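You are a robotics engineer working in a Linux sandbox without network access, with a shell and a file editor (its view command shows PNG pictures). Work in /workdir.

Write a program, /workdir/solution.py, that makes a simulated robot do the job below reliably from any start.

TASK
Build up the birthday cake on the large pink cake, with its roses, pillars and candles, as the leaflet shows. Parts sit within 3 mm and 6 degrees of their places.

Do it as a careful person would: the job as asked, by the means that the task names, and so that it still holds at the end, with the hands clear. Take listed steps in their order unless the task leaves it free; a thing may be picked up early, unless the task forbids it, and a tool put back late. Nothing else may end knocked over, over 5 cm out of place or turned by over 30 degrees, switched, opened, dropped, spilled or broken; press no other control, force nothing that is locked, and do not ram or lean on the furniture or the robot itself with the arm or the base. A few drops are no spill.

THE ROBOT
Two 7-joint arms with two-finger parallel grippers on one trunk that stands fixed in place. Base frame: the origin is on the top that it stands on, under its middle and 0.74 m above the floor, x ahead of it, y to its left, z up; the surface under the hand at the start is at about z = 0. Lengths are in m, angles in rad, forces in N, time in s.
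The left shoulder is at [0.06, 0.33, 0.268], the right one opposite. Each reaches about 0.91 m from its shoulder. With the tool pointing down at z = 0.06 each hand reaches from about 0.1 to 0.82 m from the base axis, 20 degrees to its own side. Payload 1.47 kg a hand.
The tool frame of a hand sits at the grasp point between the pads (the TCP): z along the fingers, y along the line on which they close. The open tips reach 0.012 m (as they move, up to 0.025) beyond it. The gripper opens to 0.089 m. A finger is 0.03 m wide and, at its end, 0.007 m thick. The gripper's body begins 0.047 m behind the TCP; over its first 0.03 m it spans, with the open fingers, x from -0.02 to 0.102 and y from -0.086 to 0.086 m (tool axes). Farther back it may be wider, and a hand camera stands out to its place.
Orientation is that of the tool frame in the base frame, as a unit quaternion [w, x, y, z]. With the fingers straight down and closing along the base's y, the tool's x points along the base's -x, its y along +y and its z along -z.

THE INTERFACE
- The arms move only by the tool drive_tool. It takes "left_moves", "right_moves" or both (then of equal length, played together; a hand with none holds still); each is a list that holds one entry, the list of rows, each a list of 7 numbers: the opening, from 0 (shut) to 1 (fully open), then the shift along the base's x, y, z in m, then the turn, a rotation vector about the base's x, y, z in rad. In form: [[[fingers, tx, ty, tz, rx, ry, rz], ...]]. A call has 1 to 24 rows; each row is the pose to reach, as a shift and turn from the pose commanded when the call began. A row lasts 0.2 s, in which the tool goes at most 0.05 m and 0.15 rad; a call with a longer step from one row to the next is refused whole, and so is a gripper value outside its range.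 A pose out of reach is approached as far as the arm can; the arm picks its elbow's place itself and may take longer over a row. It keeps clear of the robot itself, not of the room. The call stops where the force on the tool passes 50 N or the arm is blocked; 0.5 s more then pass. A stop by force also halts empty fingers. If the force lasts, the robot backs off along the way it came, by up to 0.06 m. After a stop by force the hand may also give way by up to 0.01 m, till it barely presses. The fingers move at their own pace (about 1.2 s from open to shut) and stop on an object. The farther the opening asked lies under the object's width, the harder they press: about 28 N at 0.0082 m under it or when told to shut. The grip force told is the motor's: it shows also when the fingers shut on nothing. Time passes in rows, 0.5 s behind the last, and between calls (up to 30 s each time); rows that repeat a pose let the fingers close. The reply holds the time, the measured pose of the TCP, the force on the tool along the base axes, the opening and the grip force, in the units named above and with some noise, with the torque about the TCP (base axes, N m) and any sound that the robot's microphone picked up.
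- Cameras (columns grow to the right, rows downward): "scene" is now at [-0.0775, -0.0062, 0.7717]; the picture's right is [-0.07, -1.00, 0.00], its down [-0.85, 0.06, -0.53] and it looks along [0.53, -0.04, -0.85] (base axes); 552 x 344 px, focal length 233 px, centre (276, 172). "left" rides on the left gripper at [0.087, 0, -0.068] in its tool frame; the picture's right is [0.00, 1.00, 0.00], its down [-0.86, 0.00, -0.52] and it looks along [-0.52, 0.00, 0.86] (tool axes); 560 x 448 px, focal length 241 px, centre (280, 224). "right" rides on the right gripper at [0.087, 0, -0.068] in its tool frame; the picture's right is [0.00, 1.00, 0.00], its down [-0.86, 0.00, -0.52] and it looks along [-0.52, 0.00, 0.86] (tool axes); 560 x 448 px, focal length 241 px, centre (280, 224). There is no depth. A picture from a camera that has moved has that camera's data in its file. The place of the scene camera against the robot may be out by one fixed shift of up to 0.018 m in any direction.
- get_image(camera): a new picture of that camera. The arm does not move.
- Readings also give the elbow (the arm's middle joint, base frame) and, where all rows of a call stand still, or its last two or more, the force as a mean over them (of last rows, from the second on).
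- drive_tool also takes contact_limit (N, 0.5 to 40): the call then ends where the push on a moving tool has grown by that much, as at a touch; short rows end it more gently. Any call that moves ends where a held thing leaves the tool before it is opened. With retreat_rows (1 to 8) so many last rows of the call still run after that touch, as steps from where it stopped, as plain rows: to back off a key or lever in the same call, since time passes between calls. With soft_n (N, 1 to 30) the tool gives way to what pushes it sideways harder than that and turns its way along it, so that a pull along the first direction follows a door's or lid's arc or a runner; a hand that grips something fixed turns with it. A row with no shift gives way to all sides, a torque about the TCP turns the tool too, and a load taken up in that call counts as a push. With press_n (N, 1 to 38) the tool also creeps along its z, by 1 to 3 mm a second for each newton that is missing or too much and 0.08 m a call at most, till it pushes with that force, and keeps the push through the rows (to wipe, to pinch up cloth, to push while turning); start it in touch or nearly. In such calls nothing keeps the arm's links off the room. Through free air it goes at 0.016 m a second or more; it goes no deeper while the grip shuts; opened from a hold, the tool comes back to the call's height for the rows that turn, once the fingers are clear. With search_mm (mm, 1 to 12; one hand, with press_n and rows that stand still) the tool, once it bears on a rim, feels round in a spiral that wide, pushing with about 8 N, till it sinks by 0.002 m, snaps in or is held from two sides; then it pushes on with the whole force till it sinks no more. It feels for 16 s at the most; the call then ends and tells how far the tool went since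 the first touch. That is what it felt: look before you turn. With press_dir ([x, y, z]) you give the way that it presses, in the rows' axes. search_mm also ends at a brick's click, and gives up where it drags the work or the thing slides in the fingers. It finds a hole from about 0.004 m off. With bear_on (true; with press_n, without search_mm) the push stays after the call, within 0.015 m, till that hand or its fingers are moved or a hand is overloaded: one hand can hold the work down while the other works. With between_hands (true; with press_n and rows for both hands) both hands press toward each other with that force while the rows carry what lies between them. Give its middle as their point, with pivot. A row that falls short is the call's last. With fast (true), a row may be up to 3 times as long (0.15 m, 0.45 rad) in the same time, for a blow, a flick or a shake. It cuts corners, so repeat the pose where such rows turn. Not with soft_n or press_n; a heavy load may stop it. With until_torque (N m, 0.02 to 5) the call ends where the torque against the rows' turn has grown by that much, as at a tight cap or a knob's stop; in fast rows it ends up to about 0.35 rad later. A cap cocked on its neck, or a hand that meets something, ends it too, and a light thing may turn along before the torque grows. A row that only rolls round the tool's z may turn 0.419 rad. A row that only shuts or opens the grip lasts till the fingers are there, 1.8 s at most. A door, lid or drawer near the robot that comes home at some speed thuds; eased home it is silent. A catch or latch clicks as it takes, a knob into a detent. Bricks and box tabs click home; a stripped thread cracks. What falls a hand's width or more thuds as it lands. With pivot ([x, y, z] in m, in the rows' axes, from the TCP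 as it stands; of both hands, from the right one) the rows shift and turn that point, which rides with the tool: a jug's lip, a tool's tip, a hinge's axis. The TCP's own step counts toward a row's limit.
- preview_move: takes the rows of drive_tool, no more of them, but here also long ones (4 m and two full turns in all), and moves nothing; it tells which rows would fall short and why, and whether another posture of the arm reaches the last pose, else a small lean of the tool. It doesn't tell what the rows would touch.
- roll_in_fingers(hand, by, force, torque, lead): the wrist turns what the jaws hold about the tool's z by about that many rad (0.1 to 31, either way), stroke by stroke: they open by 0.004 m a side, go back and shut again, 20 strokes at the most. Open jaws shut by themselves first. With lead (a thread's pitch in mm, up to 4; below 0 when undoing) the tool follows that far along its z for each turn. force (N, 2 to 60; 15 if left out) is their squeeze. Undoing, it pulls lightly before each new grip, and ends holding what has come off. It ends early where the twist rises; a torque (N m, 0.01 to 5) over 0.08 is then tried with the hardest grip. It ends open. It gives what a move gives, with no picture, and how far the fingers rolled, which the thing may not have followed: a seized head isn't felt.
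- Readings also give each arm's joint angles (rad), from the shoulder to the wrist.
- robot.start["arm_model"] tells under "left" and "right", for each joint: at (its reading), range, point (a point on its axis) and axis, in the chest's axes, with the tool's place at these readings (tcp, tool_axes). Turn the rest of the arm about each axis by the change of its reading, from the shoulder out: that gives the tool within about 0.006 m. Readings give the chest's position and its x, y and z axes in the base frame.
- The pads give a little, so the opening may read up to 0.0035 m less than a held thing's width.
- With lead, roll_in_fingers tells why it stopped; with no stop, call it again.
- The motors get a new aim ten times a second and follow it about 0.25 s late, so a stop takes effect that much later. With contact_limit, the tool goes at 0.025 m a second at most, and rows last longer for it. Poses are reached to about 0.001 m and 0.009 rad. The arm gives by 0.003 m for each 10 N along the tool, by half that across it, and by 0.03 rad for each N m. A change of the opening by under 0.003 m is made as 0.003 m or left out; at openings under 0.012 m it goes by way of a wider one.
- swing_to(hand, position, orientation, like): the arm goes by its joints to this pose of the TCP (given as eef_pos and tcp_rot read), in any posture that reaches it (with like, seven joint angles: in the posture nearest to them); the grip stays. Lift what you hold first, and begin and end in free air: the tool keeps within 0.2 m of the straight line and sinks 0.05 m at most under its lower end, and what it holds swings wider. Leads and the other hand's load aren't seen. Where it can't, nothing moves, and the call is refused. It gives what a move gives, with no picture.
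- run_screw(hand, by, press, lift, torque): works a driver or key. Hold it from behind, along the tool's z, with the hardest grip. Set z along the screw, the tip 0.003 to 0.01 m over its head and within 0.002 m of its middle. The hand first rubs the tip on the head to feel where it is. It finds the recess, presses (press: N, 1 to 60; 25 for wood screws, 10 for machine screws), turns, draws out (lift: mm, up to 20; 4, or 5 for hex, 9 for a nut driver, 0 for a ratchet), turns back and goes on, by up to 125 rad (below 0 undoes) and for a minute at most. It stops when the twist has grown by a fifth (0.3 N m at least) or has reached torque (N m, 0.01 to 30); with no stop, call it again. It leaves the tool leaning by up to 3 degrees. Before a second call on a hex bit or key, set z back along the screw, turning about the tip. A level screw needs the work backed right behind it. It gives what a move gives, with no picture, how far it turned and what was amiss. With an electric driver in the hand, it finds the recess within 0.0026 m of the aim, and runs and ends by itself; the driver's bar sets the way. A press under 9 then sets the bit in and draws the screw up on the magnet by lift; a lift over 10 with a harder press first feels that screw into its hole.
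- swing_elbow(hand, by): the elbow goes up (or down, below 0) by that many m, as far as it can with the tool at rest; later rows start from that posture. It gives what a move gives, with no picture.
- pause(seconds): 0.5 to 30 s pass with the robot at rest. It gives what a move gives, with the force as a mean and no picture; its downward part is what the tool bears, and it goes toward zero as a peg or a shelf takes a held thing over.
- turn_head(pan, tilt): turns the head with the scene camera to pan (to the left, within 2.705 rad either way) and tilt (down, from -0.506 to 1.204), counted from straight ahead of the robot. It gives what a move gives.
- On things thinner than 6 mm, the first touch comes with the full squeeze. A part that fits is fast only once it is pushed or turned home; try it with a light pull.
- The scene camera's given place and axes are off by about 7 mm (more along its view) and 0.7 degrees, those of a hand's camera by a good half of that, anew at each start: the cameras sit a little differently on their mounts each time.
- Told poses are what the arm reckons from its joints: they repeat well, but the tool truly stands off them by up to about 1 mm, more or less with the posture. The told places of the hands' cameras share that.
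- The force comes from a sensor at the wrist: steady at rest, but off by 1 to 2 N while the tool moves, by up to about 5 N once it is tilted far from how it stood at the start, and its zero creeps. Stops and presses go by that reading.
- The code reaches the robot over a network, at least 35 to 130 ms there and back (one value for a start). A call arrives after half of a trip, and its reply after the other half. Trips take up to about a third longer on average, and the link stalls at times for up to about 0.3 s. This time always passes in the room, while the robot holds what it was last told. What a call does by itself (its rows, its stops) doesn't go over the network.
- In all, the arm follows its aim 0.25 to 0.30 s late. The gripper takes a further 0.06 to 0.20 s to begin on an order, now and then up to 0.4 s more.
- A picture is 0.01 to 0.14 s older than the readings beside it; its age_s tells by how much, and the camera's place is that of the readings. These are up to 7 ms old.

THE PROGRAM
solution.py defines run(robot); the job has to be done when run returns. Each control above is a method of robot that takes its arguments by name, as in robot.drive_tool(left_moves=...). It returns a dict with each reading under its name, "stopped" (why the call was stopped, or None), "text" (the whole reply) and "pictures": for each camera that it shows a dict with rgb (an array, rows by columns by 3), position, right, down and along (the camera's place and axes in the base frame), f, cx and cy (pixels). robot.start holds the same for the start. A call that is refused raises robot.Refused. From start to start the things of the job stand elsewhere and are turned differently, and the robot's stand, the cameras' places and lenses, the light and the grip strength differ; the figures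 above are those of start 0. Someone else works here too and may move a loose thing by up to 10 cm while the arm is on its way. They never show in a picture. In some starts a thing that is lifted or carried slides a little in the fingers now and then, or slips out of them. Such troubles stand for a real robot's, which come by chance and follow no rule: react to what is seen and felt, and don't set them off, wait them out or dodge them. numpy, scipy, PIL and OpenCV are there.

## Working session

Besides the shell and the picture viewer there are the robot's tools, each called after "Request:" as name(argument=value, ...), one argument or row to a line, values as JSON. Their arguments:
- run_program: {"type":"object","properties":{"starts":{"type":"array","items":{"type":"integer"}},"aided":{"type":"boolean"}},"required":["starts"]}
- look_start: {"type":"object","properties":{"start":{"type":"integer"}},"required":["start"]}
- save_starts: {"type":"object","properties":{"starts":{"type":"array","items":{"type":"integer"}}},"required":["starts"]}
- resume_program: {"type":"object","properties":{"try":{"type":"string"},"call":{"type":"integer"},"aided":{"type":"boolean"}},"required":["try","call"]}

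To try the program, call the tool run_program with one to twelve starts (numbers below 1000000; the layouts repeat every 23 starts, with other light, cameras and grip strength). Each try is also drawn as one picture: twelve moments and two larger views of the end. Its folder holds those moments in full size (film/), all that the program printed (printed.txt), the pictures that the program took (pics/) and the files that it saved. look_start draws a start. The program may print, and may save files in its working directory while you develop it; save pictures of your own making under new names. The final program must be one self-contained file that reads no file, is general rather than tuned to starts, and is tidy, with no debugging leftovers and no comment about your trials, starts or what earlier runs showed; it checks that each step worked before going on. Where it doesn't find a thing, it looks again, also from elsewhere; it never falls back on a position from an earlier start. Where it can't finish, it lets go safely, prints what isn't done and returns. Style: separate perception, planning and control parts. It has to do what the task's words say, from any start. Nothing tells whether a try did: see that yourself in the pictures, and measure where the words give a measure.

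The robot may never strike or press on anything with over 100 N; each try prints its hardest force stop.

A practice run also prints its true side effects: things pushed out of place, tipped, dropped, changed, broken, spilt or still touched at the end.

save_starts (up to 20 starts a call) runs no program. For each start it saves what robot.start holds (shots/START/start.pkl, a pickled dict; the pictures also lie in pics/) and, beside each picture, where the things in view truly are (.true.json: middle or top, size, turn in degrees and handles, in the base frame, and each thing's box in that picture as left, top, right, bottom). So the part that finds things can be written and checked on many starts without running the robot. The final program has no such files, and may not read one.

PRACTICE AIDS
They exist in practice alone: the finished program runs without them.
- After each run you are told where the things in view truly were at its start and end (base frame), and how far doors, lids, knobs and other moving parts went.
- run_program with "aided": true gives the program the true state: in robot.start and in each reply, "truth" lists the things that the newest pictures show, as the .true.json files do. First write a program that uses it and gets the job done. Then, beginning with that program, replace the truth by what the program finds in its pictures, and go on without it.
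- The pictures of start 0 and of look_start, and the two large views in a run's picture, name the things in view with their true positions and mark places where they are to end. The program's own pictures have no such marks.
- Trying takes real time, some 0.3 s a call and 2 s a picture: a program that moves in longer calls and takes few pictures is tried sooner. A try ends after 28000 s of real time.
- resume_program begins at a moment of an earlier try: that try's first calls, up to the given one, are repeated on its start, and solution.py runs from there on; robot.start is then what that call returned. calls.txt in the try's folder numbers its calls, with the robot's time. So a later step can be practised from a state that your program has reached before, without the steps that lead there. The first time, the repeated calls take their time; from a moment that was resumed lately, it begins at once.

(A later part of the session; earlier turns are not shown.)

```bash
cd /workdir; wc -l src/*; cat src/a_geometry.py src/b_robot.py src/c_world.py
```

```text
   191 src/a_geometry.py
   131 src/b_robot.py
   236 src/c_world.py
   142 src/d_view.py
    72 src/e_scene.py
   108 src/f_cakes.py
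   183 src/g_parts.py
    78 src/h_marks.py
   198 src/m_plan.py
   207 src/n_grasp.py
   184 src/r_motion.py
   233 src/s_scout.py
   226 src/t_job.py
  2189 total
"""Builds the two-tier birthday cake that the leaflet shows.

The order is the leaflet's: roses, pillars, separator plate, small cake, holders, candles.
The file has five parts: geometry, models, perception, planning and control.
Lengths are in metres and angles in radians. A pose is a 4 x 4 matrix in the base frame.
"""
import collections
import copy
import functools
import itertools

import cv2
import numpy as np
from scipy import ndimage, optimize
from scipy.spatial.transform import Rotation

# ======================================================================================
# Geometry
# ======================================================================================

MM = 0.001
UP = np.array([0.0, 0.0, 1.0])


def norm(vectors):
    return np.sqrt(np.einsum('...i,...i', vectors, vectors))


def unit(vectors):
    vectors = np.asarray(vectors, float)
    return vectors / np.maximum(norm(vectors), 1e-12)[..., None]


def wrap(angle, period=2 * np.pi):
    return (angle + period / 2) % period - period / 2


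def direction(azimuth, elevation=0.0):
    azimuth, elevation = np.broadcast_arrays(azimuth, elevation)
    level = np.cos(elevation)
    return np.stack([level * np.cos(azimuth), level * np.sin(azimuth), np.sin(elevation)], -1)


def azimuth_of(vectors):
    return np.arctan2(vectors[..., 1], vectors[..., 0])


def angle_between(a, b):
    return np.arccos(np.clip(np.sum(unit(a) * unit(b), -1), -1, 1))


def rotation(vectors):
    """Rotation matrices for rotation vectors of any batch shape."""
    vectors = np.array(vectors, float)
    return Rotation.from_rotvec(vectors.reshape(-1, 3)).as_matrix().reshape(vectors.shape + (3,))


def about(axis, angles):
    """Rotation matrices about the x, y or z axis (0, 1 or 2)."""
    angles = np.asarray(angles, float)
    i, j = (axis + 1) % 3, (axis + 2) % 3
    matrix = np.zeros(angles.shape + (3, 3))
    matrix[..., axis, axis] = 1
    matrix[..., i, i] = matrix[..., j, j] = np.cos(angles)
    matrix[..., j, i] = np.sin(angles)
    matrix[..., i, j] = -matrix[..., j, i]
    return matrix


def rotation_vector(matrix):
    return Rotation.from_matrix(matrix).as_rotvec()


def axes_along(z, x_hint=(0.8, 0.6, 1e-3)):
    """Axes with the given z, and x as near to the hint as it can be."""
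    z = unit(z)
    y = unit(np.cross(z, x_hint))
    return np.stack(np.broadcast_arrays(np.cross(y, z), y, z), -1)


def frame(axes=np.eye(3), origin=(0.0, 0.0, 0.0)):
    axes, origin = np.asarray(axes, float), np.asarray(origin, float)
    pose = np.zeros(np.broadcast_shapes(axes.shape[:-2], origin.shape[:-1]) + (4, 4))
    pose[..., :3, :3], pose[..., :3, 3], pose[..., 3, 3] = axes, origin, 1
    return pose


def inverse(pose):
    back = np.swapaxes(pose[..., :3, :3], -1, -2)
    return frame(back, -(back @ pose[..., :3, 3:])[..., 0])


def shifted(pose, shift):
    return frame(pose[..., :3, :3], pose[..., :3, 3] + shift)


def transform(pose, points):
    """Points (m, 3) as placed by each of the poses (..., 4, 4)."""
    return points @ np.swapaxes(pose[..., :3, :3], -1, -2) + pose[..., None, :3, 3]


def grid(*axes):
    """Every combination of the given values, one to a row."""
    return np.stack(np.meshgrid(*axes, indexing='ij'), -1).reshape(-1, len(axes))


def slab(origin, rays, half):
    """Where rays enter and leave the slab |x| <= half."""
    rays = np.where(np.abs(rays) < 1e-9, 1e-9, rays)
    a, b = (-half - origin) / rays, (half - origin) / rays
    return np.minimum(a, b), np.maximum(a, b)


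class Solid:
    """A convex body round the origin of its pose; `reach` is the radius that bounds it."""

    def __init__(self, pose, reach):
        self.pose, self.reach = pose, reach
        self.axes, self.centre = pose[:3, :3], pose[:3, 3]

    def distance(self, points):
        """Signed distance from the surface."""
        excess = self.excess(*np.tensordot(self.axes, points - self.centre, (0, -1)))
        outside = np.sqrt(sum(np.maximum(part, 0) ** 2 for part in excess))
        return outside + np.minimum(functools.reduce(np.maximum, excess), 0)

    def hit(self, origin, rays):
        """How far along each ray the body is met; infinite for a miss."""
        enter, leave = self.span((origin - self.centre) @ self.axes, rays @ self.axes)
        return np.where((enter < leave) & (enter > 0), enter, np.inf)


class Ball(Solid):
    def __init__(self, centre, radius):
        super().__init__(frame(origin=centre), radius)

    def excess(self, x, y, z):
        return [np.sqrt(x * x + y * y + z * z) - self.reach]

    def span(self, origin, rays):
        middle = -(rays @ origin)
        half = np.sqrt(np.maximum(middle ** 2 - origin @ origin + self.reach ** 2, 0))
        return middle - half, middle + half


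class Box(Solid):
    def __init__(self, pose, half):
        self.half = np.array(half, float)
        super().__init__(pose, norm(self.half))

    @classmethod
    def between(cls, a, b, half_x, half_y):
        """A bar from a to b whose first axis lies along x as far as it can."""
        a, b = np.array(a, float), np.array(b, float)
        pose = frame(axes_along(b - a, (1, 0, 0)), (a + b) / 2)
        return cls(pose, (half_x, half_y, norm(b - a) / 2 + min(half_x, half_y)))

    def moved(self, pose):
        return Box(pose @ self.pose, self.half)

    def excess(self, *local):
        return [np.abs(value) - half for value, half in zip(local, self.half)]

    def span(self, origin, rays):
        enter, leave = slab(origin, rays, self.half)
        return enter.max(-1), leave.min(-1)

    def balls(self):
        """Overlapping balls (x, y, z, radius) that fill the box but for its edges."""
        radius = self.half.min()
        spans = self.half - radius
        centres = grid(*(np.linspace(-s, s, 1 + int(np.ceil(1.25 * s / radius - 0.05))) for s in spans))
        return np.c_[transform(self.pose, centres), np.full(len(centres), radius)]


class Cylinder(Solid):
    def __init__(self, start, axis, length, radius):
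        self.half, self.radius = length / 2, radius
        super().__init__(frame(axes_along(axis), start + unit(axis) * self.half), np.hypot(self.half, radius))

    def excess(self, x, y, z):
        return [np.sqrt(x * x + y * y) - self.radius, np.abs(z) - self.half]

    def span(self, origin, rays):
        square = np.maximum(norm(rays[..., :2]) ** 2, 1e-12)
        middle = -(rays[..., :2] @ origin[:2]) / square
        half = np.sqrt(np.maximum(middle ** 2 - (origin[:2] @ origin[:2] - self.radius ** 2) / square, 0))
        enter, leave = slab(origin[2], rays[..., 2], self.half)
        return np.maximum(enter, middle - half), np.minimum(leave, middle + half)


# ======================================================================================
# Models: the robot
# ======================================================================================

HANDS = ('left', 'right')
OTHER = {'left': 'right', 'right': 'left'}
WIDEST = 89 * MM
PAD_HALF_WIDTH, PAD_LENGTH = 15 * MM, 38 * MM
MOUNT = frame(np.array([[0, 1, 0], [-0.8558, 0, -0.5173], [-0.5173, 0, 0.8558]]).T, (0.087, 0, -0.068))
HEAD_POST = [Cylinder(np.zeros(3), UP, 0.2, 0.06), Box(frame(origin=(0.02, 0, 0.13)), (0.09, 0.035, 0.07)),
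             Cylinder(np.array([-0.05, 0, 0.15]), UP, 0.75, 0.075)]


def finger_reach(opening):
    """How far the finger tips stand beyond the tool's origin; they swing on 55 mm links."""
    sideways = 35.5 * MM - (WIDEST - opening) / 2
    return np.sqrt((55 * MM) ** 2 - sideways ** 2) - 30 * MM


def hand_boxes(opening):
    """The hand in the tool frame, as two lists of boxes: the fingers and the rest."""
    gap, tip = opening / 2 / MM, finger_reach(opening) / MM
    knuckle = np.array([46, -44]) + np.array([32, -21]) * opening / WIDEST

    def block(centre, half, axes=np.eye(3)):
        return Box(frame(axes, np.array(centre) * MM), np.array(half) * MM)

    def link(side, a, b, half_x, half_y):
        ends = [np.array([0, side * y, z]) * MM for y, z in (a, b)]
        return Box.between(*ends, half_x * MM, half_y * MM)

    fingers, rest = [], []
    for side in (-1, 1):
        fingers += [block((0, side * (gap + 3.5), tip - 19), (15, 3.5, 19)),
                    block((0, side * (gap + 8.5), tip - 27), (9, 4.5, 18))]
        rest += [link(side, (gap + 10, tip - 47), (20, -68), 15, 7),
                 link(side, (gap + 13, tip - 45), knuckle, 9, 9),
                 link(side, knuckle, (35, -85), 9, 9),
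                 block((0, side * 47, -165), (10, 10, 10))]
    rest += [block((4.5, 0, -66), (27, 51, 19)), block((0, 0, -112), (37, 50, 37)),
             block((-44, 0, -100), (14, 17, 20)), block((0, 0, -225), (40, 40, 78)),
             block((95, 0, -82), (16, 16, 16), MOUNT[:3, :3]),
             Box.between(np.array([85, 0, -92]) * MM, np.array([38, 0, -124]) * MM, 7 * MM, 7 * MM)]
    return fingers, rest


@functools.lru_cache(64)
def hand_balls(opening):
    """The hand as balls (x, y, z, radius) in the tool frame; all but the fingers get some slack."""
    fingers, rest = hand_boxes(opening)
    corners = grid([-14 * MM, 14 * MM], np.outer([-1, 1], opening / 2 + np.array([1, 6]) * MM).ravel(),
                   [finger_reach(opening) - 1 * MM], [1 * MM])
    return np.vstack([corners] + [box.balls() for box in fingers] + [box.balls() + [0, 0, 0, 3 * MM] for box in rest])


class Arm:
    """Kinematics of one arm, from the model in the start reading."""

    LIMIT_MARGIN = np.array([0.3, 0.15, 0.3, 0.15, 0.35, 0.12, 0.4])
    COLUMN = [(0, 0.11), (0.08, 0.07), (0.14, 0.07), (0.2, 0.07), (0.26, 0.075)]
    BALL_RADII = np.array([80, 80, 80, 100, 85, 70, 62, 62, 70, 58, 58, 58]) * MM

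    def __init__(self, start, hand):
        model = start['arm_model'][hand]
        chest = frame(np.array(start['chest axes']).T, start['chest position'])
        self.low, self.high = np.array(model['range']).T
        self.points = transform(chest, np.array(model['point']))
        self.axes = unit(np.array(model['axis']) @ chest[:3, :3].T)
        tool_axes = rotation(rotation_vector(np.array(model['tool_axes']).T))
        self.tool = chest @ frame(tool_axes, model['tcp'])
        self.tool, self.points, self.axes = (x[0] for x in self.forward(-np.array([model['at']])))
        self.shoulder = self.points[1]
        self.column = np.array([[*(self.shoulder - UP * drop), radius] for drop, radius in self.COLUMN])
        self.signs = np.sign(self.axes[range(7), [2, 1, 2, 1, 2, 1, 2]])

    def forward(self, joints):
        """Tool poses, and a point on and the direction of each joint's axis, for joints (n, 7)."""
        turns = rotation(joints[:, :, None] * self.axes)
        axes, shift = np.tile(np.eye(3), (len(joints), 1, 1)), np.zeros((len(joints), 3))
        points, directions = [], []
        for j in range(7):
            points.append(axes @ self.points[j] + shift)
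            directions.append(axes @ self.axes[j])
            axes = axes @ turns[:, j]
            shift = points[-1] - axes @ self.points[j]
        return frame(axes, shift) @ self.tool, np.stack(points, 1), np.stack(directions, 1)

    def postures(self, poses):
        """Elbow-up joints (..., 2, 7) for both wrist branches, and whether each is usable."""
        upper, fore, wrist = np.diff(self.points[[1, 3, 4, 6]], axis=0)
        motion = (poses @ inverse(self.tool))[..., None, :, :]
        turned = motion[..., :3, :3]
        flange = turned @ self.points[6] + motion[..., :3, 3] - self.shoulder
        branch = np.array([1.0, -1.0])
        centre = (flange - turned[..., 2] * wrist[2]) * np.ones((2, 1))
        for _ in range(9):
            span, swivel = norm(centre), azimuth_of(centre)
            slope = np.arctan2(norm(centre[..., :2]), centre[..., 2])
            spread = (upper @ upper - fore @ fore) / span
            cosines = (span + spread) / 2 / norm(upper), (span - spread) / 2 / norm(fore)
            lean = slope - np.arccos(np.clip(cosines[0], -1, 1)) - np.arctan2(upper[0], upper[2])
            bend = slope + np.arccos(np.clip(cosines[1], -1, 1)) - np.arctan2(fore[0], fore[2])
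            forearm = about(2, swivel) @ about(1, bend)
            rest = np.swapaxes(forearm, -1, -2) @ turned
            twist = np.arctan2(branch * rest[..., 1, 2], branch * rest[..., 0, 2])
            nod = branch * np.arccos(np.clip(rest[..., 2, 2], -1, 1))
            previous, centre = centre, flange - forearm @ about(2, twist) @ about(1, nod) @ wrist
        roll = np.arctan2(branch * rest[..., 2, 1], -branch * rest[..., 2, 0])
        joints = np.stack([swivel, lean, 0 * lean, bend - lean, twist, nod, roll], -1) * self.signs
        usable = (norm(centre - previous) < 2 * MM) & (np.maximum(*np.abs(cosines)) < 0.992)
        within = (joints > self.low + self.LIMIT_MARGIN) & (joints < self.high - self.LIMIT_MARGIN)
        return joints, usable & within.all(-1)

    def balls(self, joints, hand):
        """Centres (n, m, 3) and radii (m) of balls that cover the arm and the hand's balls."""
        tools, points, axes = self.forward(joints)
        shoulder, upper_end, elbow, wrist, flange = (points[:, j] for j in (1, 2, 3, 4, 6))
        along = axes[:, 4] * np.sign(np.sum(axes[:, 4] * (wrist - elbow), -1))[:, None]
        centres = [shoulder + (upper_end - shoulder) * share for share in (0.35, 0.6, 0.85)]
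        centres += [elbow] + [wrist - along * back for back in (0.33, 0.26, 0.19, 0.12, 0.05)]
        centres += [wrist - axes[:, 5] * 0.04, wrist + axes[:, 5] * 0.04, (2 * wrist + flange) / 3]
        centres = np.concatenate([np.stack(centres, 1), transform(tools, hand[:, :3])], 1)
        return centres, np.r_[self.BALL_RADII, hand[:, 3]]

    def solids(self, joints, tool, opening):
        """The arm and its hand as solids, to tell what they hide."""
        centres, radii = self.balls(joints[None], np.zeros((0, 4)))
        balls = np.vstack([self.column, np.c_[centres[0], radii]])
        return [Ball(ball[:3], ball[3]) for ball in balls] + [box.moved(tool) for box in sum(hand_boxes(opening), [])]


# ======================================================================================
# Models: the things of the job
# ======================================================================================

class Shape:
    """A body of revolution. Its frame lies in the middle of its top, with z down its axis.

    The profile lists (depth, radius, colour of the surface that follows), and the holes in
    its top are (x, y, radius), all in millimetres. A part is pinched at one of the depths in
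    `grips`, and its lowest end goes into its seat by the length `entry`; `feet` may stand out below the body.
    """

    def __init__(self, name, profile, holes=(), grips=(), entry=0, feet=0):
        self.name, self.grips, self.entry, self.feet = name, np.array(grips) * MM, entry * MM, feet * MM
        self.depths, self.radii = np.array([row[:2] for row in profile], float).T * MM
        self.colours = [row[2] for row in profile]
        self.length, self.radius = self.depths[-1], self.radii.max()
        levels = np.linspace(0, self.length, 100)
        self.middle = np.average(levels, weights=self.radius_at(levels) ** 2)
        holes = np.array(holes, float).reshape(-1, 3) * MM
        self.holes, self.bores = holes * [1, 1, 0], holes[:, 2]

    def radius_at(self, depths):
        return np.interp(depths, self.depths, self.radii, 0, 0)

    def balls(self, pose):
        """Balls (x, y, z, radius) that roughly fill the body at a pose."""
        found = []
        for start, end, radius, _ in self.sections():
            size = min(radius, 9 * MM)
            across = np.linspace(size - radius, radius - size, int(np.ceil(radius / size * 1.5 - 0.5)))
            centres = grid(across, across, np.linspace(start, end, 2 + int((end - start) / size)))
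            centres = centres[norm(centres[:, :2]) < radius - size / 2]
            found.append(np.c_[transform(pose, centres), np.full(len(centres), size)])
        return np.vstack(found)

    def sections(self):
        """Cylinders (from, to, radius, colour) that cover the body."""
        found = []
        for i in np.flatnonzero(np.diff(self.depths) > 0):
            start, end, radius = self.depths[i], self.depths[i + 1], self.radii[i:i + 2].max()
            if found and abs(found[-1][2] - radius) < 1.3 * MM:
                start, radius = found[-1][0], max(radius, found.pop()[2])
            found.append((start, end, radius, self.colours[i]))
        return found


def rose(colour):
    head = [(0, 2.5), (1, 5), (3.2, 7.7), (6.6, 11), (14, 11), (17, 8.2)]
    stem = [(17, 2.9), (34, 2.9), (37, 1.7)]
    return Shape(colour + ' rose', [(*row, colour) for row in head] + [(*row, 'white') for row in stem],
                 grips=[10, 29], entry=20)


def plain(colour, *profile):
    return [(*row, colour) for row in profile]


def ring_of_holes(count, radius, first, bore):
    return [(*(radius * direction(np.radians(first + 360 * i / count)))[:2], bore) for i in range(count)]


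ROSES = {colour: rose(colour) for colour in ('red', 'yellow')}
PILLAR = Shape('pillar', plain('white', (0, 11.3), (5, 11.3), (12, 8.6), (45, 8.6), (46, 11.3), (50, 11.3),
                               (50, 4.8), (66, 4.8), (72, 1.8)), grips=[3, 22, 33, 48, 61], entry=22)
HOLDER = Shape('holder', plain('gold', (0, 8.3), (14.5, 7.7), (15, 3), (31, 3), (33, 2)), grips=[7, 26], entry=18)
CANDLE = Shape('candle', plain('blue', (0, 2.5), (4, 4.5), (55, 4.5), (57, 3.5)), grips=[14, 24], entry=12)
PLATE = Shape('plate', plain('white', (0, 3), (3, 6), (25, 6), (25, 55.5), (30, 55.5)), grips=[9, 14], entry=9, feet=9)
FOOT = Shape('foot', plain('white', (0, 5), (5, 4.6), (9, 2.5)))
BIG_CAKE = Shape('large cake', plain('pink', (0, 97), (73, 97)) + plain('gold', (73, 115), (77, 115)),
                 ring_of_holes(6, 75, 0, 3.7) + ring_of_holes(4, 40, 45, 5.6))
SMALL_CAKE = Shape('small cake', plain('white', (0, 53), (51, 53)) + plain('gold', (51, 72), (55, 72)),
                   ring_of_holes(4, 30, 45, 3.7))

# The grey board, seen from below. Its racks are (x of each hole, y, height above the table, bore).
MAT_HALF = np.array([0.42, 0.15, 0.005])
MAT_TOP = 2 * MAT_HALF[2]
RACKS = [(range(-375, -264, 55), 110, 32, 3.7), (range(-375, -264, 55), 50, 32, 3.7),
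         (range(-365, -199, 55), -110, 34, 5.6), (range(170, 306, 45), 55, 30, 3.7),
         (range(215, 366, 50), 115, 22, 5.0)]
BOARD = Shape('board', plain('grey', (0, 1), (32, 1)), [(x, y, bore) for xs, y, _, bore in RACKS[:4] for x in xs])
STAND_PLACE, STAND_RADIUS, STAND_TOP = np.array([0.29, -0.06, 0]), 36 * MM, 38 * MM

# The leaflet: a sheet on a stand. It leans back by the first angle, or by the second if it lies on its back.
SHEET_HALF = np.array([0, 0.21, 0.1485])
SHEET_LEANS = np.radians([26.8, 50.7])

FEET = BIG_CAKE.holes[6:] + UP * PLATE.length
PLATFORMS = ('board', BIG_CAKE.name, PLATE.name, SMALL_CAKE.name)


def upright(origin, yaw=0.0):
    """The pose of a shape that stands with its top at the origin."""
    return frame(about(2, yaw) @ about(0, np.pi), origin)


class Obstacle:
    """Anything that the arms keep clear of."""

    def __init__(self, name, solids, colour=None):
        self.name, self.colour = name, colour
        self.fill(solids)

    def solids_of(self, *colours):
        return self.solids if self.colour in colours else []

    def fill(self, solids):
        self.solids = solids
        self.centre = np.mean([solid.centre for solid in solids], 0)
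        self.reach = max(norm(solid.centre - self.centre) + solid.reach for solid in solids)
        self.summit = max(99 - solid.distance(solid.centre * [1, 1, 0] + 99 * UP) for solid in solids)

    def distance(self, points):
        return np.min([solid.distance(points) for solid in self.solids], 0)


class Thing(Obstacle):
    """A thing of the job, with its shape and its pose."""

    def __init__(self, shape, pose):
        self.name, self.shape = shape.name, shape
        self.place(pose)

    def place(self, pose):
        self.pose, self.top, self.axis = pose, pose[:3, 3], pose[:3, 2]
        self.middle = self.point(self.shape.middle)
        self.fill([Cylinder(self.point(a), self.axis, b - a, r) for a, b, r, _ in self.shape.sections()])

    def point(self, depth):
        return self.top + self.axis * depth

    def solids_of(self, *colours):
        return [solid for solid, section in zip(self.solids, self.shape.sections()) if section[3] in colours]

    def holes(self):
        return transform(self.pose, self.shape.holes)


class Seat:
    """The place of a part: its top lies `height` above the top of the host, over one of its holes or its middle."""

    def __init__(self, shape, host, hole, height):
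        self.shape, self.host, self.hole, self.part = shape, host, hole, None
        self.place = frame(origin=(0 if hole is None else host.shape.holes[hole]) - UP * height * MM)

    @property
    def pose(self):
        return self.host.pose @ self.place

    @property
    def mouth(self):
        """Where the part's lowest end goes in."""
        return self.pose[:3, 3] - UP * (self.shape.length + self.shape.feet - self.shape.entry)


def seats_of(cake, small):
    """The seats of all parts, in the leaflet's steps."""
    return [[Seat(ROSES[('red', 'yellow')[hole % 2]], cake, hole, 17) for hole in range(6)],
            [Seat(PILLAR, cake, hole, 50) for hole in range(6, 10)],
            [Seat(PLATE, cake, None, 80)],
            [Seat(SMALL_CAKE, cake, None, 110)],
            [Seat(HOLDER, small, hole, 15) for hole in range(4)],
            [Seat(CANDLE, small, hole, 60) for hole in range(4)]]


def board_at(pose):
    """The board with its racks and the small cake's stand."""
    table = BOARD.length
    blocks = [((0, 0, table - MAT_HALF[2]), MAT_HALF)]
    for xs, y, height, _ in RACKS:
        blocks.append((np.array([np.mean(xs), y, table / MM - height / 2]) * MM,
                       np.array([np.ptp(xs) / 2 + 18, 14.5, height / 2]) * MM))
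    foot = transform(pose, STAND_PLACE[None])[0] * [1, 1, 0]
    solids = [Box(pose @ frame(origin=centre), half) for centre, half in blocks]
    return Obstacle('board', solids + [Cylinder(foot, UP, STAND_TOP, STAND_RADIUS)])


def leaflet_at(sheet):
    """The leaflet with the stand behind it; the sheet's pose lies in its middle, with x the way it faces."""
    ridge = transform(sheet, SHEET_HALF[None] * [0, 0, 1])[0]
    back = -unit(sheet[:3, 0] * [1, 1, 0])
    heel = ridge * [1, 1, 0] + back * 0.06
    rear = frame(axes_along(ridge - heel, back), (ridge + heel) / 2)
    return Obstacle('leaflet', [Box(sheet @ frame(origin=(-3 * MM, 0, 0)), SHEET_HALF + 4 * MM),
                                Box(rear @ frame(origin=(-0.03, 0, -0.02)), (0.03, 0.17, ridge[2] / 2 - 0.02)),
                                Box(frame(axes_along(UP, back), heel - back * 0.09), (0.095, 0.21, 6 * MM))], 'white')


def level_under(points, platforms):
    """The height of the highest platform over or under each point; the table is at 0."""
    level = np.zeros(points.shape[:-1])
    for solid in platforms:
        within = solid.distance(points * [1, 1, 0] + solid.centre * UP) < 0
        level = np.maximum(level, within * (solid.centre[2] + np.ravel(solid.half)[-1]))
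    return level


class World:
    """What is known to stand on the table."""

    ROOM = 30 * MM

    def __init__(self):
        self.items = [Obstacle('head post', HEAD_POST)]
        self.floor = 0.27

    def add(self, item):
        self.items.append(item)
        return item

    def things(self):
        return [item for item in self.items if isinstance(item, Thing)]

    def solids(self, ignore=()):
        return [solid for item in self.items if item not in ignore for solid in item.solids]

    def platforms(self, spot, radius):
        """The level-topped solids near a spot on which a part could rest; the mat comes first."""
        large = [solid for item in self.items if item.name in PLATFORMS for solid in item.solids]
        return large[:1] + [solid for solid in large[1:] if solid.distance(spot) < radius]

    def clearance(self, centres, radii, ignore=()):
        """The least gap, up to ROOM, between each set of balls (n, m, 3) and the world."""
        points, radii = centres.reshape(-1, 3), np.broadcast_to(radii, centres.shape[:2]).ravel()
        gaps = np.minimum(points[:, 2] - np.minimum(radii, 0.06) - self.floor, self.ROOM)
        bottoms = points[:, 2] - radii - self.ROOM
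        for item in self.items:
            if item in ignore:
                continue
            low = np.flatnonzero(bottoms < item.summit)
            near = low[norm(points[low] - item.centre) < item.reach + self.ROOM + radii[low]]
            if len(near):
                gaps[near] = np.minimum(gaps[near], item.distance(points[near]) - radii[near])
        return gaps.reshape(centres.shape[:2]).min(1)
```

```bash
cd /workdir; cat src/r_motion.py src/s_scout.py
```

```text
# ======================================================================================
# Control: moving the arms
# ======================================================================================

class Setback(Exception):
    """A step did not work out; the job may try it another way."""


class NoWay(Setback):
    """An arm cannot get where it is wanted."""


class Lost(Setback):
    """A thing of the shape is not at the spot where it was expected."""

    def __init__(self, shape, spot):
        super().__init__(f'a {shape.name} is missing')
        self.shape, self.spot = shape, spot


class Arms:
    """Moves the two arms and keeps their latest readings."""

    def __init__(self, robot, planner):
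        self.robot, self.planner, self.reading = robot, planner, robot.start
        self.rested = False
        self.asked = {hand: WIDEST for hand in HANDS}
        self.load = {hand: np.zeros((0, 4)) for hand in HANDS}
        self.mounts = {hand: MOUNT for hand in HANDS}
        self.casts = {hand: np.zeros(3, np.float32) for hand in HANDS}

    def pose(self, hand):
        turn = Rotation.from_quat(np.roll(self.reading[hand + '_tcp_rot'], -1))
        return frame(turn.as_matrix(), self.reading[hand + '_eef_pos'])

    def joints(self, hand):
        return np.array(self.reading[hand + '_joint angles'])

    def opening(self, hand):
        return float(self.reading[hand + '_opening'])

    def force(self, hand):
        return np.array(self.reading.get(hand + '_mean force', self.reading[hand + '_force']))

    def body(self, hand):
        """The hand and what it holds, as balls in the tool frame."""
        return np.vstack([hand_balls(self.opening(hand)), self.load[hand]])

    def occupied(self, hand):
        return self.planner.occupied(hand, self.joints(hand), self.body(hand))

    def picture(self, hand):
        """A picture from a hand, or from the head for None, once the arms have come to rest."""
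        if not self.rested:
            self.rest()
        camera = hand or 'scene'
        view = View(self.robot.get_image(camera=camera)['pictures'][camera], hand)
        if hand:
            view.tool = frame(view.pose[:3, :3] @ MOUNT[:3, :3].T, self.pose(hand)[:3, 3])
            view.pose = view.tool @ self.mounts[hand]
            view.tints -= self.casts[hand]
        for side in HANDS:
            view.robot += self.planner.arms[side].solids(self.joints(side), self.pose(side), self.opening(side))
        return view

    def rest(self):
        self.reading, self.rested = self.robot.pause(seconds=0.5), True

    def drive(self, paths, **options):
        """Takes each hand through its poses, one to a row; tells whether it was stopped on the way."""
        moves = {}
        for hand, poses in paths.items():
            now = self.pose(hand)
            turns = rotation_vector(poses[:, :3, :3] @ now[:3, :3].T)
            grip = np.full(len(poses), self.asked[hand] / WIDEST)
            moves[hand + '_moves'] = [np.c_[grip, poses[:, :3, 3] - now[:3, 3], turns].tolist()]
        self.reading, self.rested = self.robot.drive_tool(**moves, **options), False
        return bool(self.reading['stopped'])

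    def line(self, hand, goal, rows, rests=0):
        """Evenly spaced poses from the hand's pose to the goal, which is then repeated."""
        now = self.pose(hand)
        share = np.minimum(np.arange(1, rows + rests + 1) / rows, 1)[:, None]
        axes = rotation(share * rotation_vector(goal[:3, :3] @ now[:3, :3].T)) @ now[:3, :3]
        return frame(axes, now[:3, 3] + share * (goal[:3, 3] - now[:3, 3]))

    def rows_to(self, hand, goal, pace):
        now = self.pose(hand)
        turn = norm(rotation_vector(goal[:3, :3] @ now[:3, :3].T))
        return int(np.clip(np.ceil(max(norm(goal[:3, 3] - now[:3, 3]) / pace, turn / 0.1)), 1, 21))

    def slide(self, hand, goal, pace=25 * MM, rests=0, **options):
        """Moves the tool along a straight line; tells whether it was stopped on the way."""
        return self.drive({hand: self.line(hand, goal, self.rows_to(hand, goal, pace), rests)}, **options)

    def grip(self, hand, opening):
        """Drives the fingers to an opening and returns the one that they reach."""
        self.asked[hand] = opening
        self.drive({hand: self.pose(hand)[None]})
        return self.opening(hand)

    def press(self, hand, height, most):
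        """Pushes the tool down to a height, making up for the arm's give, with about `most` newtons at most.

        It ends unloaded, and returns by how much it stayed above that height.
        """
        idle, give = self.force(hand)[2], 0.0
        for _ in range(4):
            spare = most - (self.force(hand)[2] - idle)
            goal = shifted(self.pose(hand), UP * (height - self.pose(hand)[2, 3]))
            stopped = self.slide(hand, goal, 1.5 * MM, 2, contact_limit=float(np.clip(spare, 3, 30)))
            short = self.pose(hand)[2, 3] - height
            give = 0.0 if stopped else give + short
            if stopped or short < 0.4 * MM or self.force(hand)[2] - idle > most - 2:
                break
        if give > 0.5 * MM:
            self.slide(hand, shifted(self.pose(hand), UP * min(give, 5 * MM)))
        return short

    def swing(self, hand, joints, pose=None, splits=3):
        """Goes straight through the joints' space, in halves where the tool would stray too far."""
        now = self.joints(hand)
        if pose is None:
            pose = self.planner.arms[hand].forward(joints[None])[0][0]
        if not splits or self.planner.is_direct(hand, now, joints):
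            turn = np.roll(Rotation.from_matrix(pose[:3, :3]).as_quat(), 1)
            self.rested = False
            try:
                self.reading = self.robot.swing_to(hand=hand, position=pose[:3, 3].tolist(),
                                                   orientation=turn.tolist(), like=joints.tolist())
            except self.robot.Refused as refusal:
                if not splits:
                    raise NoWay(f'the {hand} arm cannot swing there: {refusal}') from refusal
            else:
                if self.reading['stopped']:
                    raise Setback(f'the {hand} arm was stopped: {self.reading["stopped"]}')
                return
        self.swing(hand, (now + joints) / 2, None, splits - 1)
        self.swing(hand, joints, pose, splits - 1)

    def go(self, hand, pose, track, may_shift_other=True):
        """Takes the hand to a pose in free air, moving the other arm aside if it is in the way.

        `track` is the posture for that pose, or several that the hand is about to take, ending with that one.
        """
        body, other, track = self.body(hand), OTHER[hand], np.atleast_2d(track)
        rival, joints, route = self.occupied(other), track[-1], None
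        if self.planner.apart(*self.planner.arms[hand].balls(track, body), rival).min() > ROUTE_GAP:
            route = self.planner.route(hand, self.joints(hand), joints, body, rival)
        if route is None and may_shift_other:
            way = np.vstack([track, np.linspace(self.joints(hand), joints, 4)])
            self.step_aside(other, self.planner.occupied(hand, way, body))
            route = self.planner.route(hand, self.joints(hand), joints, body, self.occupied(other))
        if route is None:
            raise NoWay(f'no free way for the {hand} arm')
        for via in route[:-1]:
            self.swing(hand, via)
        self.swing(hand, joints, pose)

    def step_aside(self, hand, keep_off=np.zeros((0, 4))):
        """Parks the hand, fingers down, well away from the given balls."""
        arm = self.planner.arms[hand]
        outward = np.sign(arm.shoulder[1])
        swivel, span, height, yaw = grid(np.arange(-0.4, 1.3, 0.2), [0.25, 0.35, 0.45], [0.25, 0.33, 0.42], [-1, 0, 1]).T
        places = arm.shoulder * [1, 1, 0] + direction(outward * swivel) * span[:, None] + height[:, None] * UP
        poses = upright(places, outward * swivel + yaw)
        for berth in (0.07, 0.03, 0.0):
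            found = self.planner.choose(hand, poses, np.zeros(len(poses)), self.joints(hand), self.body(hand),
                                        keep_off + [0, 0, 0, berth])
            if found:
                break
        self.go_to_any(found, may_shift_other=False)

    def go_to_any(self, options, may_shift_other=True):
        """Goes to the cheapest of the options (cost, hand, pose, joints) that has a free way; returns its hand."""
        for _, hand, pose, joints in sorted(options, key=lambda option: option[0]):
            try:
                self.go(hand, pose, joints, may_shift_other)
                return hand
            except NoWay:
                continue
        raise NoWay('no free way for an arm')


# ======================================================================================
# Control: looking
# ======================================================================================

PARTS = {PLATE: 1, ROSES['red']: 3, ROSES['yellow']: 3, CANDLE: 4, PILLAR: 4, HOLDER: 4}
FAINT_FIT, CLEAR_FIT, MARKS_FIT = 0.18, 0.25, 0.2
SEARCHED_HALF = np.array([0.56, 0.30])


class Scout:
    """Takes the cameras to where they can see, and keeps the world up to date."""

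    def __init__(self, arms):
        self.arms, self.planner, self.world = arms, arms.planner, arms.planner.world
        self.random = self.planner.random
        self.mat = self.board = self.cake = self.small = None
        self.seats = []

    def look_at(self, hands, points, blockers, earlier, ranges, elevations, rival=None):
        """A picture of the points; the other arm stays put if its balls are given as the rival."""
        arms, eyes = self.arms, [view.eye for view in earlier]
        options = [option for hand in hands
                   for option in self.planner.viewpoints(hand, arms.mounts[hand], points, blockers, eyes, ranges, elevations,
                                                         arms.joints(hand), arms.body(hand), rival)]
        return arms.picture(arms.go_to_any(options, rival is None))

    def sweep(self, centre, half, heights):
        """Yields pictures, without end, that together show a patch of the table from many sides."""
        points = self.cells(centre, half - 0.03, [MAT_TOP], half.min() / 7).reshape(-1, 3)
        points = points[np.min([norm((points - arm.shoulder)[:, :2]) for arm in self.planner.arms.values()], 0) > 0.1]
        tall = [solid for item in self.world.items if item.summit > 0.07 for solid in item.solids]
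        coverage = Coverage(self.planner, self.arms.mounts, points, heights, tall)
        while True:
            options = [coverage.next_views(hand, self.arms.joints(hand), self.arms.body(hand)) for hand in HANDS]
            view = self.arms.picture(self.arms.go_to_any(sum(options, [])))
            coverage.note(view.pose)
            yield view

    def cells(self, centre, half, heights, step):
        """A grid (x, y, z, 3) of points round a place, lined up with the mat."""
        sides = [np.arange(-extent, extent, step) for extent in half]
        points = transform(frame(self.mat[:3, :3], centre * [1, 1, 0]), grid(*sides, heights))
        return points.reshape(*map(len, sides), len(heights), 3)

    def survey(self):
        """Finds everything on the table, and where the cameras sit on the hands."""
        self.find_table()
        sweep = self.sweep(self.mat[:3, 3], SEARCHED_HALF, (0.34, 0.45))
        views = list(itertools.islice(sweep, 10))
        views += self.calibrate(views, sweep)
        self.find_furniture(views)
        for _ in range(3):
            cells = self.cells(self.board[:3, 3], SEARCHED_HALF, np.arange(1, 14) * 5 * MM, 5 * MM)
            if not sum(self.add_parts(shape, views, cells) for shape in PARTS):
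                return
            views += itertools.islice(sweep, 3)

    def find_table(self):
        """Finds the grey mat with the head, which looks round if it does not show."""
        self.mat, fit = find_mat(View(self.arms.robot.start['pictures']['scene']))
        for pan in (0.0, 0.4, -0.4):
            if fit > 0.3:
                return
            for hand in HANDS:
                self.arms.step_aside(hand)
            self.arms.robot.turn_head(pan=pan, tilt=1.0)
            self.mat, fit = find_mat(self.arms.picture(None))
        raise Setback('the board was not found')

    def calibrate(self, views, sweep):
        """Finds the large cake and the cameras' mounts, and returns the pictures taken for that."""
        recent, taken = views, []
        for _ in range(3):
            top = find_pink_disc([view.past() for view in recent], self.mat)
            if top is not None:
                fresh = [self.look_down(hand, top, side) for hand in HANDS for side in (-1, 0, 1)]
                pose, mounts, agreeing = calibrate([view.past() for view in recent + fresh], top)
                taken += fresh
                if agreeing > 0.75:
                    break
            recent = list(itertools.islice(sweep, 6))
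            taken += recent
        else:
            raise Setback('the large cake was not found')
        self.arms.mounts.update(mounts)
        for view in views + taken:
            view.pose = view.tool @ mounts[view.hand]
        if not first_hole_is_red([view.past() for view in fresh], pose):
            pose = pose @ frame(about(2, np.pi))
        self.cake = self.world.add(Thing(BIG_CAKE, pose))
        return taken

    def look_down(self, hand, target, side):
        """A picture from above and to one side, with the picture's right turned that way."""
        azimuth = azimuth_of(target - self.planner.arms[hand].shoulder) + 1.7 * side
        offsets = grid(*[np.arange(-2, 3) * 0.02] * 2, [0, 0.04, 0.1, 0.16])
        eyes = target + direction(azimuth) * (0.12 if side else 0.03) + UP * 0.25 + offsets
        poses = camera_poses(self.arms.mounts[hand], target, eyes)
        costs = 8 * norm(offsets)[:, None, None] + 2 * angle_between(poses[..., :3, 0], direction(azimuth))
        options = self.planner.choose(hand, poses.reshape(-1, 4, 4), costs.ravel(), self.arms.joints(hand), self.arms.body(hand))
        return self.arms.picture(self.arms.go_to_any(options))

    def find_furniture(self, views):
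        """Finds the board, the leaflet and the small cake, and with that frees the arms to go low."""
        seen = [view.past(self.cake.solids) for view in views]
        self.board, fit = find_board(seen, self.mat)
        if fit < 0.12:
            raise Setback('the racks were not found')
        for hand in HANDS:
            self.arms.casts[hand] = colour_cast([view for view in seen if view.hand == hand], self.board).astype(np.float32)
        for view in views:
            view.tints -= self.arms.casts[view.hand]
        self.world.items.insert(0, board_at(self.board))
        sheet, fit = find_leaflet(seen, self.board, self.random)
        if fit > 0.15:
            self.world.add(leaflet_at(sheet))
        stand = transform(self.board, STAND_PLACE[None])[0] * [1, 1, 0] + UP * (STAND_TOP + SMALL_CAKE.length)
        pose, fit = match_holes(seen, SMALL_CAKE, upright(stand), 0.02, np.radians(np.arange(90)))
        self.small = self.world.add(Thing(SMALL_CAKE, pose))
        self.seats = seats_of(self.cake, self.small)
        self.world.floor = 0.0

    def add_parts(self, shape, views, cells, least=FAINT_FIT):
        """Adds those parts of a shape that the world lacks and the views show; returns how many it still lacks."""
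        lacking = self.lacking(shape)
        found = find_parts(shape, views, cells, self.world, lacking, self.random)[:lacking] if lacking else []
        return lacking - len([self.world.add(thing) for fit, thing in found if fit > least])

    def lacking(self, shape):
        return PARTS[shape] - sum(thing.shape is shape for thing in self.world.things())

    def placed(self):
        return [seat for step in self.seats for seat in step if seat.part]

    def loose(self, shape):
        placed = [seat.part for seat in self.placed()]
        return [thing for thing in self.world.things() if thing.shape is shape and thing not in placed]

    def inspect(self, thing):
        """Looks at a loose part from two sides and corrects its pose; returns the views. A part that is gone is forgotten."""
        shape, views = thing.shape, []
        points = thing.top + np.outer(np.linspace(0, 0.7 * shape.length, 4), thing.axis) + UP * min(shape.radius, 5 * MM)
        for _ in range(2):
            views.append(self.look_at(HANDS, points, self.world.solids([thing]), views,
                                      0.14 + 1.2 * shape.radius + np.array([0, 0.04, 0.09]), [0.85, 0.65, 1.1, 1.35]))
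        self.world.items.remove(thing)
        cells = self.cells(thing.middle, np.full(2, 0.02 + shape.radius), thing.middle[2] + np.arange(-5, 6) * 4 * MM, 4 * MM)
        found = find_parts(shape, views, cells, self.world, 0, self.random, [thing.middle])
        if not found or found[0][0] < FAINT_FIT:
            raise Lost(shape, thing.middle)
        self.world.add(thing).place(found[0][1].pose)
        return views

    def check(self, thing, views):
        """Corrects a loose part's pose with the help of the last view, in which it has to show."""
        views, platforms = [view.past(self.world.solids([thing])) for view in views], self.world.platforms(thing.middle, 0.08)
        fit = Fitter(thing.shape, views[-1:], self.random, platforms).refine(thing.pose, 1.5 * MM, 0.05, 0.02, rounds=5)[2]
        if fit < FAINT_FIT and views[-1].sees(thing.middle, thing.shape.radius):
            self.world.items.remove(thing)
            raise Lost(thing.shape, thing.middle)
        fitter = Fitter(thing.shape, views, self.random, platforms)
        level, plumb = abs(thing.axis[2]) < 1e-6, abs(thing.axis[2]) > 1 - 1e-6
        thing.place(fitter.refine(thing.pose, 1.2 * MM, 0 if plumb else (0 if level else 0.06, 0.06), 0.02)[0])

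    def search(self, shape, spot):
        """Looks for a missing part round the spot, and then all over the table."""
        heights = np.arange(1, max(thing.summit for thing in self.world.things()) / 5 / MM + 6) * 5 * MM
        for centre, half, eye_heights, counts in ((spot, np.full(2, 0.17), (0.24, 0.36), (3, 2)),
                                                  (self.board[:3, 3], SEARCHED_HALF + 0.1, (0.3, 0.45), (8, 4, 4))):
            sweep, views = self.sweep(centre, half, eye_heights), []
            for count in counts:
                views += itertools.islice(sweep, count)
                if not self.add_parts(shape, views, self.cells(centre, half, heights, 5 * MM), CLEAR_FIT):
                    return

    def landmarks(self, seat):
        """The marks by which the seat is found."""
        filled = [other for other in self.placed() if other.host is seat.host]
        holes = sorted(set(range(len(seat.host.shape.holes))) - {other.hole for other in filled})
        return Landmarks(seat.host, holes, [other.part for other in filled if other.hole is not None], seat.mouth)

    def shift_cake(self, motion):
        """Notes that the large cake has moved, with all that it carries."""
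        for thing in [self.cake] + [seat.part for seat in self.placed()]:
            thing.place(motion @ thing.pose)

    def register(self, views, seat, held=()):
        """Corrects the cake's place and the views so that both agree about the seat; returns the views."""
        marks, solids = self.landmarks(seat), self.world.solids() + list(held)
        offsets, fits = zip(*(marks.offset(view.past(solids, 11 * MM)) for view in views))
        clear = [i for i, fit in enumerate(fits) if fit > MARKS_FIT]
        if not clear:
            raise Lost(BIG_CAKE, self.cake.top)
        shift = common_shift([views[i] for i in clear], np.array(offsets)[clear], seat.mouth)
        self.shift_cake(frame(origin=shift))
        for i in clear:
            sight = unit(seat.mouth - views[i].eye)
            views[i] = views[i].moved(shift - sight * (shift @ sight) - offsets[i])
        return views

    def gauge(self, part, seat, hand):
        """How far the part that the hand has just left in the seat is from home."""
        other = OTHER[hand]
        views = [self.arms.picture(hand)]
        camera = self.arms.pose(other) @ self.arms.mounts[other]
        if norm(seat.mouth - camera[:3, 3]) < 0.3 and angle_between(seat.mouth - camera[:3, 3], camera[:3, 2]) < 0.7:
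            views.append(self.arms.picture(other))
        for _ in range(3):
            views = self.register(views, seat)
            height, fit = height_over_seat([view.past(self.world.solids([part])) for view in views], seat)
            if fit > FAINT_FIT:
                return height
            views = [self.look_at(HANDS, part.top[None] + UP * MM, self.world.solids([part]), views, [0.16, 0.2, 0.25], [0.6, 0.8])]
        self.world.items.remove(part)
        raise Lost(seat.shape, seat.mouth)

    def watch(self, hand, thing, seat, track):
        """Pictures from both hands of a thing held over its seat; `track` lists postures that the hand will take."""
        arm, other = self.planner.arms[hand], OTHER[hand]
        own = self.arms.picture(hand)
        ends = thing.top + np.outer(thing.shape.length - np.array([0, 5, 12, 22]) * MM, thing.axis)
        points = np.vstack([seat.mouth + UP * MM + 3 * MM * circle(3), ends])
        blockers = self.world.solids() + arm.solids(self.arms.joints(hand), self.arms.pose(hand), self.arms.opening(hand))
        rival = self.planner.occupied(hand, np.vstack([track, self.arms.joints(hand)]), self.arms.body(hand))
        ranges, elevations = np.array([0.14, 0.17, 0.21, 0.27]), [0.6, 0.45, 0.8]
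        if thing.shape is PLATE:
            points, ranges, elevations = transform(thing.pose, FEET + UP * 8 * MM), ranges + 0.03, [0.12, 0.03, 0.22]
        try:
            return [own, self.look_at([other], points, blockers, [own], ranges, elevations, rival)]
        except NoWay:
            return [own]
```

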